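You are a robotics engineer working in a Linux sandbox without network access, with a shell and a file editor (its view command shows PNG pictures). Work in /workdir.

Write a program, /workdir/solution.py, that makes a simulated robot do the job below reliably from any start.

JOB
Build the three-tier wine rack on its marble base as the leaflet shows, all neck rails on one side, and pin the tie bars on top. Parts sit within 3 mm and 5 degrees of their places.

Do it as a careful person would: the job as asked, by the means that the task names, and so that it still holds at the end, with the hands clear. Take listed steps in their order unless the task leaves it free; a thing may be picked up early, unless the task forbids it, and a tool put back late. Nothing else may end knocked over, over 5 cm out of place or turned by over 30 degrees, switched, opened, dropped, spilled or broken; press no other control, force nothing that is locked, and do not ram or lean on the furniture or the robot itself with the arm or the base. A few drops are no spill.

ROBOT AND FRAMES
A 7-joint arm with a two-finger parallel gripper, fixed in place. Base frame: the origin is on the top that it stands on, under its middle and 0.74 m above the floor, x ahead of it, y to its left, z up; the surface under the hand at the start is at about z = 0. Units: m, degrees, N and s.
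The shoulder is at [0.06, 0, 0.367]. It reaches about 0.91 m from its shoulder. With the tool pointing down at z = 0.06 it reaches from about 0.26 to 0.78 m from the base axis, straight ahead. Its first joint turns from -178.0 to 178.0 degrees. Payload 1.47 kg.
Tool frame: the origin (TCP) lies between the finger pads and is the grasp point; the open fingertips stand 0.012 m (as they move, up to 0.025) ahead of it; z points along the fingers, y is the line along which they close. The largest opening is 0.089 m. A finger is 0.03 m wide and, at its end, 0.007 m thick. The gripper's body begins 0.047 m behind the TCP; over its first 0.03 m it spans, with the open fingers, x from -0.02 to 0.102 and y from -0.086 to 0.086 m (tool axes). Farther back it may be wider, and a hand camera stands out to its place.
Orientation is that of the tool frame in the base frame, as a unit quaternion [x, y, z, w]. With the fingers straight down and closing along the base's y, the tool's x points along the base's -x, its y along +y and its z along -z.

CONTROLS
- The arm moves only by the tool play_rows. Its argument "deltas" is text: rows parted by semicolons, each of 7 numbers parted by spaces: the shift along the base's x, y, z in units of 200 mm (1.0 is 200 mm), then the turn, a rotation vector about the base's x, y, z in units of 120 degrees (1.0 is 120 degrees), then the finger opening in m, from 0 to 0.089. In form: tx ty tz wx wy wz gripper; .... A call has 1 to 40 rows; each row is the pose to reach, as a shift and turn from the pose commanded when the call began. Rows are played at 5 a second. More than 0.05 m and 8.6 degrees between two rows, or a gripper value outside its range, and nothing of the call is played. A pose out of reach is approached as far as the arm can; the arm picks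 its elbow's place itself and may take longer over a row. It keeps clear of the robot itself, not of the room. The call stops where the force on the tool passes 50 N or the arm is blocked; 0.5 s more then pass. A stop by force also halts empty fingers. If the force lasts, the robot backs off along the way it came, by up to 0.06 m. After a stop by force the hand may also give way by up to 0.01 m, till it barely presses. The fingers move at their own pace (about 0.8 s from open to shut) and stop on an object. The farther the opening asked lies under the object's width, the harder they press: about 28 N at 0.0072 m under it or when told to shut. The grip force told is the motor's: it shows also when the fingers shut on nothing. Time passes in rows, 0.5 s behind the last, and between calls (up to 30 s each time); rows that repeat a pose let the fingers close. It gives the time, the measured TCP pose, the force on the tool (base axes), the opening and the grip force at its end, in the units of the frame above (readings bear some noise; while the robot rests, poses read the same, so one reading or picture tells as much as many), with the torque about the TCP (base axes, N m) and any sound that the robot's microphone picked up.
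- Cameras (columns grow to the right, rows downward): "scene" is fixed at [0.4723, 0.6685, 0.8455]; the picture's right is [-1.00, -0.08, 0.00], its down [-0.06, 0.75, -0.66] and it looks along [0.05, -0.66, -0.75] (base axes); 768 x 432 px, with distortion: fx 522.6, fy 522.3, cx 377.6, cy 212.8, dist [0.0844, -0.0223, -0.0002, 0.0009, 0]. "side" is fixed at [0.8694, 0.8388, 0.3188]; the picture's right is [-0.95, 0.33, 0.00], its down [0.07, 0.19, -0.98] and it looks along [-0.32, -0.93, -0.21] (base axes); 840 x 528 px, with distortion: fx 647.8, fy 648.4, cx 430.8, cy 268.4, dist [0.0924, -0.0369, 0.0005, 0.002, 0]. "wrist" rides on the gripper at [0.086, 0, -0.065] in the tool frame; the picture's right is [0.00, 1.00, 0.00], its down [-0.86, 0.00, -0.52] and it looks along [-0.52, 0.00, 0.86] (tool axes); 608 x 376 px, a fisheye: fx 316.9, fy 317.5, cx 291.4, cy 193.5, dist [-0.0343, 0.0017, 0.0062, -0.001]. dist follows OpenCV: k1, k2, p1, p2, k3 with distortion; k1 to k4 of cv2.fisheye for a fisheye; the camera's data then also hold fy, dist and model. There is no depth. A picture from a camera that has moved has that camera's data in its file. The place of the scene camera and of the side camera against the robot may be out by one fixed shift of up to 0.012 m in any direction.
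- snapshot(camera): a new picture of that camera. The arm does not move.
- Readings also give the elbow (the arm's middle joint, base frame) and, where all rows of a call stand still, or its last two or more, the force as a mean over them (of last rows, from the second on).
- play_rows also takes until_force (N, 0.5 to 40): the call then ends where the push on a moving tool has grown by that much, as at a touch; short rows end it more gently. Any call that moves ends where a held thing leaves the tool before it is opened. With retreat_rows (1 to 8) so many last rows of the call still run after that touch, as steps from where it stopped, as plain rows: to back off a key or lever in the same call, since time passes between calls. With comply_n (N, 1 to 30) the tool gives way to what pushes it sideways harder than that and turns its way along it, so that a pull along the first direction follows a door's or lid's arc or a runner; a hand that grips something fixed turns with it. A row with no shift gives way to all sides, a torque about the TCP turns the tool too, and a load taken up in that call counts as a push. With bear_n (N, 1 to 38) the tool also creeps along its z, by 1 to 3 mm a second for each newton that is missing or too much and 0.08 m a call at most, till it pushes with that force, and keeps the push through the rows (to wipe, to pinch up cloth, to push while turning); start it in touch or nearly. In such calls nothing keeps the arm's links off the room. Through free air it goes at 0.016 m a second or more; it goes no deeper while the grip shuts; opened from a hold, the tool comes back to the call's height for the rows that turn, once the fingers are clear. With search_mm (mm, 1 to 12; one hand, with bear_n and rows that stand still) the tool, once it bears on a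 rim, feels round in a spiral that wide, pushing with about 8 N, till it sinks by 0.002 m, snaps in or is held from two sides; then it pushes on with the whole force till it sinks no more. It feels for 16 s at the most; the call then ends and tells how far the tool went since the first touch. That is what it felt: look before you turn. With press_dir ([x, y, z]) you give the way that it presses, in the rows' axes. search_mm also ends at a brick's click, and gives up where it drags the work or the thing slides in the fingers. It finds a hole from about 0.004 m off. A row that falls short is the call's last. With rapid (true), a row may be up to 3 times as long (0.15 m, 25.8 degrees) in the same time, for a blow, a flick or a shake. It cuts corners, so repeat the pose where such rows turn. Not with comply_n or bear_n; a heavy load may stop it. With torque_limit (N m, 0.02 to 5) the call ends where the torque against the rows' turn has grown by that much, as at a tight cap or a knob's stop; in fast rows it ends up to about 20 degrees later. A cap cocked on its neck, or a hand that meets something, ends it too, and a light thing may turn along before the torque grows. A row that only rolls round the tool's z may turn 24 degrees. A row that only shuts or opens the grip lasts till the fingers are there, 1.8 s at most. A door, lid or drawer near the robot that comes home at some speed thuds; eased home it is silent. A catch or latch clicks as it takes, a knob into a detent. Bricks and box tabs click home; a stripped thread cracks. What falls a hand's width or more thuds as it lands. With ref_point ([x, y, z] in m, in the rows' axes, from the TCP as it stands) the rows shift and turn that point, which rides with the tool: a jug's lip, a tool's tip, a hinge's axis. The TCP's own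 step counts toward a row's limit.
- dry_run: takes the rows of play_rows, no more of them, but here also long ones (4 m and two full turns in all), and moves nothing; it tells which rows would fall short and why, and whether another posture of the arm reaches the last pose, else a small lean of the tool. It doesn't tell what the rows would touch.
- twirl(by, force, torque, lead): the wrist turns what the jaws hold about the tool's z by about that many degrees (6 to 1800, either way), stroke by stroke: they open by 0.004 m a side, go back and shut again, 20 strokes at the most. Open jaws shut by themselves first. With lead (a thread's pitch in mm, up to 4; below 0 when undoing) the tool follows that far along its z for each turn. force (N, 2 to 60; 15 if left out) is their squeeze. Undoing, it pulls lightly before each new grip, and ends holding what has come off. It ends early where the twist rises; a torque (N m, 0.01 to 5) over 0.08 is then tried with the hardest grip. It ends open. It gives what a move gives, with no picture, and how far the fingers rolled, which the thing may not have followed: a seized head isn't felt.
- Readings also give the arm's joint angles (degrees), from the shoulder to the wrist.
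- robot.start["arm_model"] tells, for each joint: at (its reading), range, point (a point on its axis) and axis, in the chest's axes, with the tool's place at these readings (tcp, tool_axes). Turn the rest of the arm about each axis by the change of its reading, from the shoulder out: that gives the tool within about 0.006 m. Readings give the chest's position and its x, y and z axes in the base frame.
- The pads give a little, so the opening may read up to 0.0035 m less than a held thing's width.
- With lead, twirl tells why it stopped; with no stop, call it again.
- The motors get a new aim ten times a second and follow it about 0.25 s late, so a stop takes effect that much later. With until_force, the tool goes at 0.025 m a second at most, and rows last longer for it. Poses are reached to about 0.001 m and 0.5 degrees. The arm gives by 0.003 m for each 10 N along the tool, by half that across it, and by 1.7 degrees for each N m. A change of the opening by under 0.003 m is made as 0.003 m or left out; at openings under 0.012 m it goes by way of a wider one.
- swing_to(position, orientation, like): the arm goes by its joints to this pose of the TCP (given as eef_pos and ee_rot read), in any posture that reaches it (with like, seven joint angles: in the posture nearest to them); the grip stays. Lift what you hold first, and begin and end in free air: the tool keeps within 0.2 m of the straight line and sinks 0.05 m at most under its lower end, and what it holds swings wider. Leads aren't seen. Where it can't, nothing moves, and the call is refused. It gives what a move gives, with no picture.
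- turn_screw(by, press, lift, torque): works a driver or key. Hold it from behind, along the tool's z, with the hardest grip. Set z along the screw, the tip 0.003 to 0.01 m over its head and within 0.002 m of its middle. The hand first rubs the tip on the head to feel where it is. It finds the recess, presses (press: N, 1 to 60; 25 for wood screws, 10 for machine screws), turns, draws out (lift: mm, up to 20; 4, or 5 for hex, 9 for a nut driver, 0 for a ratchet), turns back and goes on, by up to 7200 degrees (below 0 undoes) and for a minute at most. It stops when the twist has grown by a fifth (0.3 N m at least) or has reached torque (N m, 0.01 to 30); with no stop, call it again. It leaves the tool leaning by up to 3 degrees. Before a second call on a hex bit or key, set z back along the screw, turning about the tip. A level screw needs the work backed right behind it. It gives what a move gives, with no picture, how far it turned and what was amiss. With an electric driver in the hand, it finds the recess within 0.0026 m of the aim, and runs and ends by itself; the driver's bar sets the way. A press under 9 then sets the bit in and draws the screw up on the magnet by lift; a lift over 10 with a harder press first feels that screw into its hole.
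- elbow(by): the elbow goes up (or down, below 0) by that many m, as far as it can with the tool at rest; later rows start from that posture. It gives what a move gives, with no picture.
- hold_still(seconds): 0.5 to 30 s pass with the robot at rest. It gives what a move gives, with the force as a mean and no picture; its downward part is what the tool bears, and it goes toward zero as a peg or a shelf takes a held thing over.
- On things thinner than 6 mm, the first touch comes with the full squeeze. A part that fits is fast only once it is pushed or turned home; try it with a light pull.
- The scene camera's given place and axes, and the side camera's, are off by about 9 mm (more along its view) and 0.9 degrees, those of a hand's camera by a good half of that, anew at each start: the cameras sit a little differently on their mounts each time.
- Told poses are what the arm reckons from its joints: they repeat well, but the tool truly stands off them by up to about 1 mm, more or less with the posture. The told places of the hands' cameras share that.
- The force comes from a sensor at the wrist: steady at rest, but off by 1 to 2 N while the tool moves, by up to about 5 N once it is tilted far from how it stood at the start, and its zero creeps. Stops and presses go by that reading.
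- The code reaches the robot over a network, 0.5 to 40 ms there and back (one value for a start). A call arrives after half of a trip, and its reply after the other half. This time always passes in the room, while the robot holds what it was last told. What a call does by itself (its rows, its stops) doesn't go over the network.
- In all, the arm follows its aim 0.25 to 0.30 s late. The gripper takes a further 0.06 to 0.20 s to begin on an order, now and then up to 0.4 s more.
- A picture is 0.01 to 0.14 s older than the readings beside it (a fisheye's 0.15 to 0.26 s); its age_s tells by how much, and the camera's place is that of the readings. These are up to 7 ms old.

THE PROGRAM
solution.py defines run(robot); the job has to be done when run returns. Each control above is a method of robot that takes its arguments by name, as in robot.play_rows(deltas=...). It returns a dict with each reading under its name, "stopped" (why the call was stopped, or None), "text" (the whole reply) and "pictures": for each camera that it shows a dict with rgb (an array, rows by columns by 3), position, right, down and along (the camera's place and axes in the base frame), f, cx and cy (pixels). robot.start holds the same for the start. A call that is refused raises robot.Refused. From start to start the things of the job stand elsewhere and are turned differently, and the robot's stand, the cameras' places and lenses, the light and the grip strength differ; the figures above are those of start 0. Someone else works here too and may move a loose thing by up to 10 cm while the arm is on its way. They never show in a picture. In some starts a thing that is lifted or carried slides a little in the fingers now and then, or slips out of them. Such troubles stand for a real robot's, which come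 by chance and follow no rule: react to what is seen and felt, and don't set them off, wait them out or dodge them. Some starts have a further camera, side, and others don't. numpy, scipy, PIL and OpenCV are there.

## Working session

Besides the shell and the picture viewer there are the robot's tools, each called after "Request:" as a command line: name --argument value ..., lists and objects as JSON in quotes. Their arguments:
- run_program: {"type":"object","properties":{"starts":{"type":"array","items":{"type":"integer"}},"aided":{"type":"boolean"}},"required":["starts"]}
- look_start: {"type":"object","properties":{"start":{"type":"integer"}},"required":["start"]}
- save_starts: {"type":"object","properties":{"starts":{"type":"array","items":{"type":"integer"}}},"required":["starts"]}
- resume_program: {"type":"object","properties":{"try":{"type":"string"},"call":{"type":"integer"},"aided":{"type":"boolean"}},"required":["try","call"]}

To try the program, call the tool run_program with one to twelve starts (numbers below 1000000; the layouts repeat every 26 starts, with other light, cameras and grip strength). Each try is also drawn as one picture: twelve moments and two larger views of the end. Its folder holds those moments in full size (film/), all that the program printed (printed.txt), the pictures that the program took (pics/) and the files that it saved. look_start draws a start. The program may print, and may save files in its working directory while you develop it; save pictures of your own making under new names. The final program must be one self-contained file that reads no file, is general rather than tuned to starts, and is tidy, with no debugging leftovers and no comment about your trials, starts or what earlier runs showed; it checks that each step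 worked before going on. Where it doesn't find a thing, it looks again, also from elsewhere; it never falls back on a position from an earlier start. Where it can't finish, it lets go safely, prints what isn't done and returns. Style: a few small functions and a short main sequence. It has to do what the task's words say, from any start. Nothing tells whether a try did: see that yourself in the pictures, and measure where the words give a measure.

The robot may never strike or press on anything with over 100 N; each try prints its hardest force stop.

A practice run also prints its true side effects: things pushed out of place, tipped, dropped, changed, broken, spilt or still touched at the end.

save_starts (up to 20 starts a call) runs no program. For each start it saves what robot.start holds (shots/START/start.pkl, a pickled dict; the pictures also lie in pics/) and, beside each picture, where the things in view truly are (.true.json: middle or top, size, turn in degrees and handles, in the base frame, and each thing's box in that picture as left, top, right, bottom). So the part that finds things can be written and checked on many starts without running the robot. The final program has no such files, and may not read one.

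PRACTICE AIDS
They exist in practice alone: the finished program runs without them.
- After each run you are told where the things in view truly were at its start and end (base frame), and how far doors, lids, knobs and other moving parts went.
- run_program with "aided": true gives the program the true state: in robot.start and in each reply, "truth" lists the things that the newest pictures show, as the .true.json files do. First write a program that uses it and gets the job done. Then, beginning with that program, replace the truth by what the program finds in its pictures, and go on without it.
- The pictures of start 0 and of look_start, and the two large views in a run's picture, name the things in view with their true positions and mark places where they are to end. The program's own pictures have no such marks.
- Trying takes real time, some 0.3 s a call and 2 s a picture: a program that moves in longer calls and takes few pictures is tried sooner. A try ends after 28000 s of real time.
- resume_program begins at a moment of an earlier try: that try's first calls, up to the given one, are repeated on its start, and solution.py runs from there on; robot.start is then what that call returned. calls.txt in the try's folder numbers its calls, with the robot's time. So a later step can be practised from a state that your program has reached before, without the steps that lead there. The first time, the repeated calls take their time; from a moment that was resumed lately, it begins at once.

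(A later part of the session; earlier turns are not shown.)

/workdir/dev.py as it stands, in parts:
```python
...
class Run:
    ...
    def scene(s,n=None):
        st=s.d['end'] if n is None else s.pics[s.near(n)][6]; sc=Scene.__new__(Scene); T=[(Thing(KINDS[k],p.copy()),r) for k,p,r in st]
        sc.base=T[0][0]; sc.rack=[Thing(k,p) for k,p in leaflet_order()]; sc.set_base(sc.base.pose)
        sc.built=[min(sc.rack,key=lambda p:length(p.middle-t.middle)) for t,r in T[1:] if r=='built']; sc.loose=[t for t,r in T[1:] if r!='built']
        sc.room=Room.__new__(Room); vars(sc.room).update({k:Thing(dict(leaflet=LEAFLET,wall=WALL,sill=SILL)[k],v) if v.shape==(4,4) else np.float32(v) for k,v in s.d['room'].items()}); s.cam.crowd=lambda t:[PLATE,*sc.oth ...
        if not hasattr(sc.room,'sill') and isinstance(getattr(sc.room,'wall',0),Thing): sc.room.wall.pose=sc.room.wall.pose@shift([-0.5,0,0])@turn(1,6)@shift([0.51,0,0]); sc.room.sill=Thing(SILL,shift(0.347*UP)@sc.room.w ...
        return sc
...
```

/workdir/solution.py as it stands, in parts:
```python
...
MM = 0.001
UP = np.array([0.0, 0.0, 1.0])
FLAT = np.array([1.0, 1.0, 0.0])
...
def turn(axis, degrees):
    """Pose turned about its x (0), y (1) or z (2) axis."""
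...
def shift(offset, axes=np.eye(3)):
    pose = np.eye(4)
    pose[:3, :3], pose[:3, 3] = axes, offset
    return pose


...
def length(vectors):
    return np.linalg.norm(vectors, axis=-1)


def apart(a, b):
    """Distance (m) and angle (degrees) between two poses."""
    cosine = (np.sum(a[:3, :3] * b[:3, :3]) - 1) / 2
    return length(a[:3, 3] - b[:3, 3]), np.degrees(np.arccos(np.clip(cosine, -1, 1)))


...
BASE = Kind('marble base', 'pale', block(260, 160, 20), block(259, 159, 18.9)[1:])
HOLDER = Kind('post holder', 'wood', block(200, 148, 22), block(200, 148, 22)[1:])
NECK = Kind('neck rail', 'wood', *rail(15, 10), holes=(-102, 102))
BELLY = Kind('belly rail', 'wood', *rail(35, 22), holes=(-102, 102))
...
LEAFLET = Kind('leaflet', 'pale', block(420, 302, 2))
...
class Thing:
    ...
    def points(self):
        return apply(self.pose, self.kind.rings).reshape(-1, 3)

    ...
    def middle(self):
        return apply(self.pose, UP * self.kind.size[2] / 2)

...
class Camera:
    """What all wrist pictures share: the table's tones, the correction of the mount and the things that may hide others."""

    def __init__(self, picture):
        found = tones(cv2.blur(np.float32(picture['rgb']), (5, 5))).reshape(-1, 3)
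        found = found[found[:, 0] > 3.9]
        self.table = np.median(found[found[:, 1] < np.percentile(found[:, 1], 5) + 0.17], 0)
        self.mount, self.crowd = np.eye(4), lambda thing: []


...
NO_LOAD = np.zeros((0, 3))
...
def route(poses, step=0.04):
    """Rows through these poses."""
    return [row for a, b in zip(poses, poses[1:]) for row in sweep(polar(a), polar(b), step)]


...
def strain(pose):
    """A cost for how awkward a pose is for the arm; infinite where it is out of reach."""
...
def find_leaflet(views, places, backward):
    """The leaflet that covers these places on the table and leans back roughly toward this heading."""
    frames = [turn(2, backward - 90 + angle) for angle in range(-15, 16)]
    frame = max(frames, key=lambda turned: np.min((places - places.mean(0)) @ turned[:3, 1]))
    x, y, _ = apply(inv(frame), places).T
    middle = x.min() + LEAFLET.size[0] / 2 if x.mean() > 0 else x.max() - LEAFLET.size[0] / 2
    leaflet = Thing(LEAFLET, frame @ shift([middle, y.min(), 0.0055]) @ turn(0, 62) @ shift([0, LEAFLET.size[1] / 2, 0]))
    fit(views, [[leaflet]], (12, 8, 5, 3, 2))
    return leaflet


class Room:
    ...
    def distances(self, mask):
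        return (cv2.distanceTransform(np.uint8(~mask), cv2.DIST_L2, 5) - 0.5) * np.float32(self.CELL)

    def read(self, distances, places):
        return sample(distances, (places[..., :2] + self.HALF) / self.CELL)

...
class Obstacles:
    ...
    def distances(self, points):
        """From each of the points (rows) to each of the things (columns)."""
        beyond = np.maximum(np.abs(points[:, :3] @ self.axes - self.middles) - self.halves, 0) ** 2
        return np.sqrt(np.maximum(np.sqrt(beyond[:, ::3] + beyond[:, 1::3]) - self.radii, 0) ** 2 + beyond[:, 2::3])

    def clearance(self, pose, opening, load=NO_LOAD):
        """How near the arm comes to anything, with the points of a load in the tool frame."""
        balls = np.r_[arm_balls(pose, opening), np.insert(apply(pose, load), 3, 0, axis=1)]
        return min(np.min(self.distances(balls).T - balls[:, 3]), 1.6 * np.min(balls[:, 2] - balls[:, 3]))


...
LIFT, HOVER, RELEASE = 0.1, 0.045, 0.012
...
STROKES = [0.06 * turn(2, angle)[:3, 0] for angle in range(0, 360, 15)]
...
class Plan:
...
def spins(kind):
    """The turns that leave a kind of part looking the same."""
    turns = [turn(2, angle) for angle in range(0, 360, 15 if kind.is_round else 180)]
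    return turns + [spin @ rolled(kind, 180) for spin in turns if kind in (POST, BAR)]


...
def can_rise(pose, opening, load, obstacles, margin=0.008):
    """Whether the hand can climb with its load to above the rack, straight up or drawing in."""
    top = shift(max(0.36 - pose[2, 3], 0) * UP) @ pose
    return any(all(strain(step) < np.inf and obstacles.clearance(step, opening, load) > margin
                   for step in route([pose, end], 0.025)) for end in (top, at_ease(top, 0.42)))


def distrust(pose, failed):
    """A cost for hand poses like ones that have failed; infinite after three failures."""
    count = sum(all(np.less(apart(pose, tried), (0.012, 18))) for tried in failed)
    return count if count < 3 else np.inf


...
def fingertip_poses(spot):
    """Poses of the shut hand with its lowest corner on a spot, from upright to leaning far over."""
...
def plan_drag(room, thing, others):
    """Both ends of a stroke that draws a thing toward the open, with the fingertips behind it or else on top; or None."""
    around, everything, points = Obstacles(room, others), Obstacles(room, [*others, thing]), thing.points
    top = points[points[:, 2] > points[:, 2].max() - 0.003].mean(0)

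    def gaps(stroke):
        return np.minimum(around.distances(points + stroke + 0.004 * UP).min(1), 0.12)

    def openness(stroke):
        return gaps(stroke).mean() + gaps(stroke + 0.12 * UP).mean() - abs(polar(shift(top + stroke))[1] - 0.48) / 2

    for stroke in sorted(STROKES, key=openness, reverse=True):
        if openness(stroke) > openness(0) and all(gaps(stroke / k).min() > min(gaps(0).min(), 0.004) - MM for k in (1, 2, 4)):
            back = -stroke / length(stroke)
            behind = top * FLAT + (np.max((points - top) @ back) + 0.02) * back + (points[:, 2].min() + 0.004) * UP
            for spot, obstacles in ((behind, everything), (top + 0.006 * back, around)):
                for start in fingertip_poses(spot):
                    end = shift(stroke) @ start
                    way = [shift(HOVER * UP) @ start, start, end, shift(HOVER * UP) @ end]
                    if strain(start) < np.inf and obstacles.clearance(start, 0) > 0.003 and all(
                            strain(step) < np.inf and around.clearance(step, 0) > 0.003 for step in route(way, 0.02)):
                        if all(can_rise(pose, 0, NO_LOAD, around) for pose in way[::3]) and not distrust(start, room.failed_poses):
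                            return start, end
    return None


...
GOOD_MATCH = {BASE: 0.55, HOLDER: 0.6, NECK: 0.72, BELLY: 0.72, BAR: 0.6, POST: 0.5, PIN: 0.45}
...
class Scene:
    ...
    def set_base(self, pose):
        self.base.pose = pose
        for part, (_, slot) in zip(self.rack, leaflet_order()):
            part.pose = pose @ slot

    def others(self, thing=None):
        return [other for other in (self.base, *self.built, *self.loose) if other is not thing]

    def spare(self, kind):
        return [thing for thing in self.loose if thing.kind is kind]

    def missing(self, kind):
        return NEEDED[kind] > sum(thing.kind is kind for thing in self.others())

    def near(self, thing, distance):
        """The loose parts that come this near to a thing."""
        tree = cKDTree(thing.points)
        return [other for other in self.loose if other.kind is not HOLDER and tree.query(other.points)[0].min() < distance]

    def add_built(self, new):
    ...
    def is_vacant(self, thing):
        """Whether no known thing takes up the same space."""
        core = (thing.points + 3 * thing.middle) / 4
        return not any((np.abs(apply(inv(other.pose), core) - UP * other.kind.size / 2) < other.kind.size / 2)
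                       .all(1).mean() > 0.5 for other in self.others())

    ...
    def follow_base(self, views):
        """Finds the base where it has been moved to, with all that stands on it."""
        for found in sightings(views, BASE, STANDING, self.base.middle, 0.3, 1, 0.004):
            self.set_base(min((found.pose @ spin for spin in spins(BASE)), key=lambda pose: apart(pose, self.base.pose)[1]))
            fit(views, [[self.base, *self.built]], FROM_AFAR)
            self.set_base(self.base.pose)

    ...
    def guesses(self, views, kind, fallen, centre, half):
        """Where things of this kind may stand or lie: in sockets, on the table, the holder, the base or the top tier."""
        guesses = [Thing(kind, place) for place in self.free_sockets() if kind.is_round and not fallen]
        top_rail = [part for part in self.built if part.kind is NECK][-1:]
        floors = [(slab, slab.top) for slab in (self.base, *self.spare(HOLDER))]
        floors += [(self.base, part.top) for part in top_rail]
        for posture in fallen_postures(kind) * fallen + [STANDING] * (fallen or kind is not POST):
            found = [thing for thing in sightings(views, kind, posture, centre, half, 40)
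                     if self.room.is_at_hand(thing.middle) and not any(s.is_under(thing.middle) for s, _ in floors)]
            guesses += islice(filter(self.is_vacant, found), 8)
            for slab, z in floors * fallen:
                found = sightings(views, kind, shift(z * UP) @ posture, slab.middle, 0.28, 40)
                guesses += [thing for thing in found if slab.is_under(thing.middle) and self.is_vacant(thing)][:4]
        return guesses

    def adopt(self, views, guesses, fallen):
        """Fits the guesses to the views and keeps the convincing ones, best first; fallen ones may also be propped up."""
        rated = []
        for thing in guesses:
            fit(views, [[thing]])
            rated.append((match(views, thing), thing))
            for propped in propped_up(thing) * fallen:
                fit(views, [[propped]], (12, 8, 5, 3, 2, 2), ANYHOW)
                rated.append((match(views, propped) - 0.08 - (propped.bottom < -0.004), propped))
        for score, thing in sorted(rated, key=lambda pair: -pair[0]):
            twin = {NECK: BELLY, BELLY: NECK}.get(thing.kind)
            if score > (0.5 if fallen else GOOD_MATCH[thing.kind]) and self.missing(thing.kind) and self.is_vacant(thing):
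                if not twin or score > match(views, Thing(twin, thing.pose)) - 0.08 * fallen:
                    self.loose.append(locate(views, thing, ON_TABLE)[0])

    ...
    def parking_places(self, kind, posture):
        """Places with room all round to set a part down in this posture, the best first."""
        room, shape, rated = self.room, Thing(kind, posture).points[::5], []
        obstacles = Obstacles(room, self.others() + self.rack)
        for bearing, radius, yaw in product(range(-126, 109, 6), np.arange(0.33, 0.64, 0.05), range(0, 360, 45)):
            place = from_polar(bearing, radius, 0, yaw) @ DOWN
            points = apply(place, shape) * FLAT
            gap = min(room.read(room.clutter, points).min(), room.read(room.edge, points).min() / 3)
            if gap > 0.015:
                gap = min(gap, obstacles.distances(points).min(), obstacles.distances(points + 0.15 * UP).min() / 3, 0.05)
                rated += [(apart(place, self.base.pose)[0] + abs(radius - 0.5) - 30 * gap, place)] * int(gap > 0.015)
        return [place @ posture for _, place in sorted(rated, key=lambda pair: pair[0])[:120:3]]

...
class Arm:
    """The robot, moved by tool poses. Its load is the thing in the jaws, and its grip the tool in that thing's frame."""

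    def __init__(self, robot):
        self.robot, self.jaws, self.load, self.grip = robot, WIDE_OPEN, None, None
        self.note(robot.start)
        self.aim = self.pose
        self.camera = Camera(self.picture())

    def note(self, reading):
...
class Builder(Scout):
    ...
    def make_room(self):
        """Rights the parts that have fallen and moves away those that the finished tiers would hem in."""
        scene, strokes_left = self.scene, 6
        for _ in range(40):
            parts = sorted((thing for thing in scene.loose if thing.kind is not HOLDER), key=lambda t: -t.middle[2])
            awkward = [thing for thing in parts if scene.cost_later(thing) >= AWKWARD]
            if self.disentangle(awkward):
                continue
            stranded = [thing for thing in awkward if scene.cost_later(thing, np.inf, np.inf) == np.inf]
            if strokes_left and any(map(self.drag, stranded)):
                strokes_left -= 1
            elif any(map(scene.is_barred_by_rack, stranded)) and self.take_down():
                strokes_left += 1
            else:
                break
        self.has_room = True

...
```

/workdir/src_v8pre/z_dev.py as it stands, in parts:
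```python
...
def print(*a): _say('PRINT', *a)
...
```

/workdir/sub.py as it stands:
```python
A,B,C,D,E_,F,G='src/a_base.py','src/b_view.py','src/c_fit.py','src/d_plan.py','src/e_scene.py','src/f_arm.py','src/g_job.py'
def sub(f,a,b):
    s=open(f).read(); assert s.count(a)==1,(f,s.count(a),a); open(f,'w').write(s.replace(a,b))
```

```bash
cd /workdir && sleep 45; tail -n 1 dryB.txt; python3 - <<'E'
from sub import *
sub(B,'''"""What all wrist pictures share: the table's tones, the correction of the mount and the things that may hide others."""''',
 '''"""What all wrist pictures share: the table's tones, the mount's correction and the things that may hide others."""''')
sub(D,"""    leaflet = Thing(LEAFLET, frame @ shift([middle, y.min(), 0.0055]) @ turn(0, 62) @ shift([0, LEAFLET.size[1] / 2, 0]))
""","""    foot = frame @ shift([middle, y.min(), 0.0055])
    leaflet = Thing(LEAFLET, foot @ turn(0, 62) @ shift([0, LEAFLET.size[1] / 2, 0]))
""")
sub(D,'''"""Both ends of a stroke that draws a thing toward the open, with the fingertips behind it or else on top; or None."""''',
 '''"""Both ends of a stroke that draws a thing toward the open, with the fingertips behind it or on top; or None."""''')
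sub(D,"""    for stroke in sorted(STROKES, key=openness, reverse=True):
        if openness(stroke) > openness(0) and all(gaps(stroke / k).min() > min(gaps(0).min(), 0.004) - MM for k in (1, 2, 4)):
            back = -stroke / length(stroke)
            behind = top * FLAT + (np.max((points - top) @ back) + 0.02) * back + (points[:, 2].min() + 0.004) * UP
            for spot, obstacles in ((behind, everything), (top + 0.006 * back, around)):
                for start in fingertip_poses(spot):
                    end = shift(stroke) @ start
                    way = [shift(HOVER * UP) @ start, start, end, shift(HOVER * UP) @ end]
                    if strain(start) < np.inf and obstacles.clearance(start, 0) > 0.003 and all(
                            strain(step) < np.inf and around.clearance(step, 0) > 0.003 for step in route(way, 0.02)):
                        if all(can_rise(pose, 0, NO_LOAD, around) for pose in way[::3]) and not distrust(start, room.failed_poses):
                            return start, end
    return None
""","""    def is_clear(start, end):
        way = [shift(HOVER * UP) @ start, start, end, shift(HOVER * UP) @ end]
        return (all(strain(step) < np.inf and around.clearance(step, 0) > 0.003 for step in route(way, 0.02))
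                and all(can_rise(pose, 0, NO_LOAD, around) for pose in way[::3]))

    least_gap = min(gaps(0).min(), 0.004) - MM
    for stroke in sorted(STROKES, key=openness, reverse=True):
        if openness(stroke) > openness(0) and all(gaps(stroke / k).min() > least_gap for k in (1, 2, 4)):
            back = -stroke / length(stroke)
            behind = top * FLAT + (np.max((points - top) @ back) + 0.02) * back + (thing.bottom + 0.004) * UP
            for spot, obstacles in ((behind, everything), (top + 0.006 * back, around)):
                for start in fingertip_poses(spot):
                    if (strain(start) < np.inf and obstacles.clearance(start, 0) > 0.003
                            and not distrust(start, room.failed_poses) and is_clear(start, shift(stroke) @ start)):
                        return start, shift(stroke) @ start
    return None
""")
sub(D,"top = points[points[:, 2] > points[:, 2].max() - 0.003].mean(0)","top = points[points[:, 2] > thing.top - 0.003].mean(0)")
sub(E_,"""        tree = cKDTree(thing.points)
        return [other for other in self.loose if other.kind is not HOLDER and tree.query(other.points)[0].min() < distance]
""","""        tree = cKDTree(thing.points)
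        return [other for other in self.loose_parts() if tree.query(other.points)[0].min() < distance]
""")
sub(E_,"""    def spare(self, kind):
""","""    def loose_parts(self):
        return [thing for thing in self.loose if thing.kind is not HOLDER]

    def spare(self, kind):
""")
sub(G,"""parts = sorted((thing for thing in scene.loose if thing.kind is not HOLDER), key=lambda t: -t.middle[2])""",
"""parts = sorted(scene.loose_parts(), key=lambda thing: -thing.middle[2])""")
sub(E_,"""            self.set_base(min((found.pose @ spin for spin in spins(BASE)), key=lambda pose: apart(pose, self.base.pose)[1]))
""","""            poses = [found.pose @ spin for spin in spins(BASE)]
            self.set_base(min(poses, key=lambda pose: apart(pose, self.base.pose)[1]))
""")
sub(E_,'''"""Where things of this kind may stand or lie: in sockets, on the table, the holder, the base or the top tier."""''',
'''"""Where such things may stand or lie: in sockets, on the table, the holder, the base or the top tier."""''')
sub(E_,'''"""Fits the guesses to the views and keeps the convincing ones, best first; fallen ones may also be propped up."""''',
'''"""Fits the guesses to the views and keeps the convincing ones, best first; fallen ones may be propped up."""''')
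sub(E_,"""            twin = {NECK: BELLY, BELLY: NECK}.get(thing.kind)
            if score > (0.5 if fallen else GOOD_MATCH[thing.kind]) and self.missing(thing.kind) and self.is_vacant(thing):
""","""            kind, twin = thing.kind, {NECK: BELLY, BELLY: NECK}.get(thing.kind)
            if score > (0.5 if fallen else GOOD_MATCH[kind]) and self.missing(kind) and self.is_vacant(thing):
""")
sub(E_,"""                gap = min(gap, obstacles.distances(points).min(), obstacles.distances(points + 0.15 * UP).min() / 3, 0.05)
""","""                beside, above = (obstacles.distances(points + z * UP).min() for z in (0, 0.15))
                gap = min(gap, beside, above / 3, 0.05)
""")
sub(F,'''"""The robot, moved by tool poses. Its load is the thing in the jaws, and its grip the tool in that thing's frame."""''',
'''"""The robot, moved by tool poses. Its load is the thing in the jaws, its grip the tool in that thing's frame."""''')
E
awk 'length>120{print FILENAME":"FNR": "length}' src/[a-y]_*.py; python3 build.py final; python3 -m pyflakes solution.py 2>&1 | head; python3 - <<'E'
import re,ast
s=open('/workdir/solution.py').read(); t=ast.parse(s)
names=set()
for n in ast.walk(t):
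    if isinstance(n,(ast.FunctionDef,ast.ClassDef)): names.add(n.name)
for n in t.body:
    if isinstance(n,ast.Assign):
        for x in ast.walk(n.targets[0]):
            if isinstance(x,ast.Name): names.add(x.id)
    if isinstance(n,(ast.Import,ast.ImportFrom)):
        for a in n.names: names.add(a.asname or a.name)
print([n for n in names if len(re.findall(r'\b'+n+r'\b',s))<2])
E
python3 build.py "{'most':1,'post':0.05,'pin':0.15,'tie bar':0.2,'neck rail':0.08,'belly rail':0.08,'share':(0.02,0.95)}"; cat src/z_dev.py
```

```text
233 25 P(pi@2) P(ti@2) 91s
1546 lines
python3.13: No module named pyflakes
['run']
1648 lines


# ================================================================ development harness
import pickle as _pickle, time as _time, traceback as _tb, builtins as _bi
_S = dict(n=0, clock=0, builder=None, depth=0, views=[], last=None)
_LOG, _TXT = [], []
def _say(*a): _TXT.append('%4d %6.1f ' % (_S['n'], _S['clock']) + ' '.join(str(x) for x in a))
def print(*a): _say('PRINT', *a)
def _mm(v): return '(' + ' '.join('%.1f' % x for x in np.asarray(v) * 1000) + ')'
def _state():
    b = _S['builder']; sc = getattr(b, 'scene', None)
    if sc is None: return []
    return [(t.kind.name, t.pose.copy(), 'held' if t is b.arm.load else 'loose' if t in sc.loose else 'built') for t in sc.others()]
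class _Robot:
    def __init__(s, robot): s.r, s.start, s.Refused = robot, robot.start, robot.Refused
    def __getattr__(s, name):
        def call(**kw):
            _S['n'] += 1
            if _S['n'] > 1400: raise RuntimeError('too many calls')
            r = getattr(s.r, name)(**kw)
            if name != 'snapshot':
                _S['clock'], _S['last'] = r['clock'], r
                d = {k: v for k, v in r.items() if k not in ('text', 'pictures', 'truth', 'chest axes', 'chest position')}
                _LOG.append(('call', _S['n'], name, kw, d))
                short = [k for k in r if k.startswith('out of reach')] if name != 'elbow' else []
                if r['stopped'] or short or r.get('heard') or kw.get('until_force', 0) > 6:
                    _say('  ', name, kw.get('until_force', ''), (r['stopped'] or '')[:30], short or '', r.get('heard', ''), _mm(r['eef_pos']), 'F', r['contact_force'], 'T', r['torque'], 'g', r['opening'], r['joint angles'] if short else '')
            return r
        return call
def _wrap(owner, name, before=None, after=None):
    old = getattr(owner, name) if owner else globals()[name]
    def new(*a, **k):
        memo = before(*a, **k) if before else None
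        out = old(*a, **k)
        if after: after(memo, out, *a, **k)
        return out
    setattr(owner, name, new) if owner else globals().__setitem__(name, new)
def _pic(memo, p, arm):
    q = {k: v for k, v in p.items() if k != 'rgb'}
    q['jpg'] = cv2.imencode('.jpg', p['rgb'][..., ::-1], [cv2.IMWRITE_JPEG_QUALITY, 93, cv2.IMWRITE_JPEG_SAMPLING_FACTOR, cv2.IMWRITE_JPEG_SAMPLING_FACTOR_444])[1].tobytes()
    _LOG.append(('pic', _S['n'], q, arm.pose.copy(), arm.opening, arm.camera.mount.copy() if hasattr(arm, 'camera') else np.eye(4), _state()))
_wrap(Arm, 'picture', None, _pic)
_match = match
def _fit0(views, groups, *a, **k):
    if len(views) == 1: return groups[0][0].pose.copy(), groups[0][0].middle, _match(views, groups[0][0])
def _fit1(memo, out, views, groups, *a, **k):
    if memo:
        t = groups[0][0]; R = views[0].tool[:3, :3]
        _say('   fit', t.kind.name, 'HELD' if t is _S['builder'].arm.load else '', _mm((t.middle - memo[1]) @ R), np.round(Rotation.from_matrix(t.pose[:3, :3] @ memo[0][:3, :3].T).as_rotvec(degrees=True) @ R, 1), 'm %.2f>%.2f' % (memo[2], _match(views, t)))
_wrap(None, 'fit', _fit0, _fit1)
_wrap(Scout, '__init__', lambda s, *a: _S.update(builder=s))
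def _plan(p): return 'cost %.2f pitch %d tip %s open %.3f aside %s' % (p.cost, np.degrees(np.arccos(np.clip(-p.grip[2, 2], -1, 1))).round(), _mm(apply(p.grip, UP * FINGERTIP)), p.opening, [_mm(x) for x in p.swerve[-1:]])
_wrap(Builder, 'pick', lambda s, t, p: _say(' pick', t.kind.name, _mm(t.middle), 'up %.2f' % t.pose[2, 2], _plan(p), 'az %d r %.2f z %.2f tw %d' % tuple(polar(t.pose @ p.grip)[:4])))
_wrap(Builder, 'place', lambda s, *a: _say(' place'))
_wrap(Builder, 'park', lambda s, t: _say(' PARK', t.kind.name, _mm(t.middle)))
_wrap(Builder, 'fetch', lambda s, p: _say('INSTALL', s.scene.rack.index(p), p.kind.name, 'cpu %d' % _time.process_time()))
_wrap(Builder, 'let_go', lambda s: _say('   let go; on base', _mm(apply(inv(s.scene.base.pose), s.arm.load.middle)), 'gave', _mm((s.arm.pose - s.arm.aim)[:3, 3] @ s.arm.pose[:3, :3])))
_wrap(Scene, 'take_stock', lambda *a: _time.process_time(), lambda t, o, s, v, *a: _say(' stock', len(v), 'views; missing', [k.name for k in NEEDED if s.missing(k)], 'fallen', [(x.kind.name, _mm(x.middle)) for x in s.loose if not x.upright], '%.0fs' % (_time.process_time() - t)))
_wrap(Scene, 'calibrate', None, lambda m, o, s, v, *a: _say(' mount', _mm(v[0].camera.mount[:3, 3]), np.round(Rotation.from_matrix(v[0].camera.mount[:3, :3]).as_rotvec(degrees=True), 2), 'base', _mm(s.base.middle), 'm %.2f' % _match(v, s.base)))
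_wrap(Scout, 'limber_up', lambda s: _say(' LIMBER', s.arm.joints), lambda m, o, s: _say('   now', s.arm.joints))
_wrap(Builder, 'check_grip', lambda s, v: s.arm.grip, lambda m, o, s, v: m is s.arm.grip or _say(' SLIDE', _mm((inv(s.arm.grip) @ m)[:3, 3]), '%.1f deg' % apart(m, s.arm.grip)[1]))
_wrap(Builder, 'free_hand', lambda s: s.arm.load and _say(' FREE HAND'))
_wrap(Scene, 'check_rack', lambda s, v: len(s.built), lambda m, o, s, v: m == len(s.built) or _say(' RACK', m, '->', [s.rack.index(p) for p in s.built]))
_wrap(None, 'plan_drag', None, lambda m, o, r, t, *a: _say(' DRAG', t.kind.name, _mm(t.middle), o and (_mm((o[1] - o[0])[:3, 3]), np.round(polar(o[0]), 2).tolist())))
_wrap(Builder, 'take_down', lambda s: _say(' PRINT take down', len(s.scene.built)))
_STRESS = {}
def _drop(s, goal, support):
    rng = _S.setdefault('rng', np.random.default_rng(int(abs(s.scene.base.middle[0]) * 1e7)))
    thing, arm = s.arm.load, s.arm
    if _S.get('drops', 0) < _STRESS.get('most', 0) and rng.random() < _STRESS.get(thing.kind.name, 0):
        _S['drops'] = _S.get('drops', 0) + 1
        end = shift(HOVER * UP) @ best_place(thing.kind, goal, arm.grip, s.obstacles())[1] @ arm.grip
        rows = transit(arm.aim, end, s.obstacles(), arm.opening, s.carried())
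        rows = rows[:max(1, int(len(rows) * rng.uniform(*_STRESS.get('share', (0.1, 0.9)))))]
        arm.play(rows + rows[-1:])
        _say(' TESTDROP', thing.kind.name, 'b', _mm(apply(inv(s.scene.base.pose), thing.middle)))
        arm.jaws = arm.opening + 0.006
        try: arm.play([shift(rng.normal(0, 0.004, 3) * FLAT + 0.005 * UP) @ arm.aim] * 2); arm.set_jaws(0)
        finally: arm.jaws = 0
_wrap(Builder, 'place', _drop)
_wrap(None, 'find_hole', None, lambda m, o, v, p: _say('   hole', o is not None and _mm(o - p)))
def _skew(s, bar, goal, seat):
    if _STRESS.get('skew') and not _S.get('skewed') and len(s.scene.built) == 17 + 2 * (int(abs(s.scene.base.middle[0]) * 1e7) % 2):
        _S['skewed'] = 1; arm = s.arm; back = arm.aim
        d = s.scene.base.pose[:3, 0] * np.random.default_rng(int(abs(s.scene.base.middle[1]) * 1e7)).choice([-0.02, -0.014, -0.007, 0.007, 0.014, 0.02])
        _say(' TESTDROP skew', _mm(d))
        arm.move(shift(0.036 * UP) @ seat)
        if arm.move(shift(0.021 * UP) @ seat, step=0.0008, until_force=6):
            arm.move(shift(0.021 * UP + d) @ seat, shift(0.04 * UP + d) @ seat, step=0.002)
        arm.move(back)
_wrap(Builder, 'thread', _skew)
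_run = run
def run(robot):
    try:
        _run(_Robot(robot))
    except Exception:
        _say('PRINT CRASH', _tb.format_exc()[-700:])
    sc = getattr(_S['builder'], 'scene', None)
    room = sc and {k: v.pose if isinstance(v, Thing) else np.float16(v) for k, v in vars(sc.room).items()}
    _pickle.dump(dict(log=_LOG, room=room, end=_state()), open('log.pkl', 'wb'))
    open('trace.txt', 'w').write('\n'.join(_TXT) + '\n')
    _bi.print('built', sc and len(sc.built), 'calls', _S['n'], 'setbacks', sum('Setback' in t for t in _TXT), 'CRASH' * any('CRASH' in t for t in _TXT))
```

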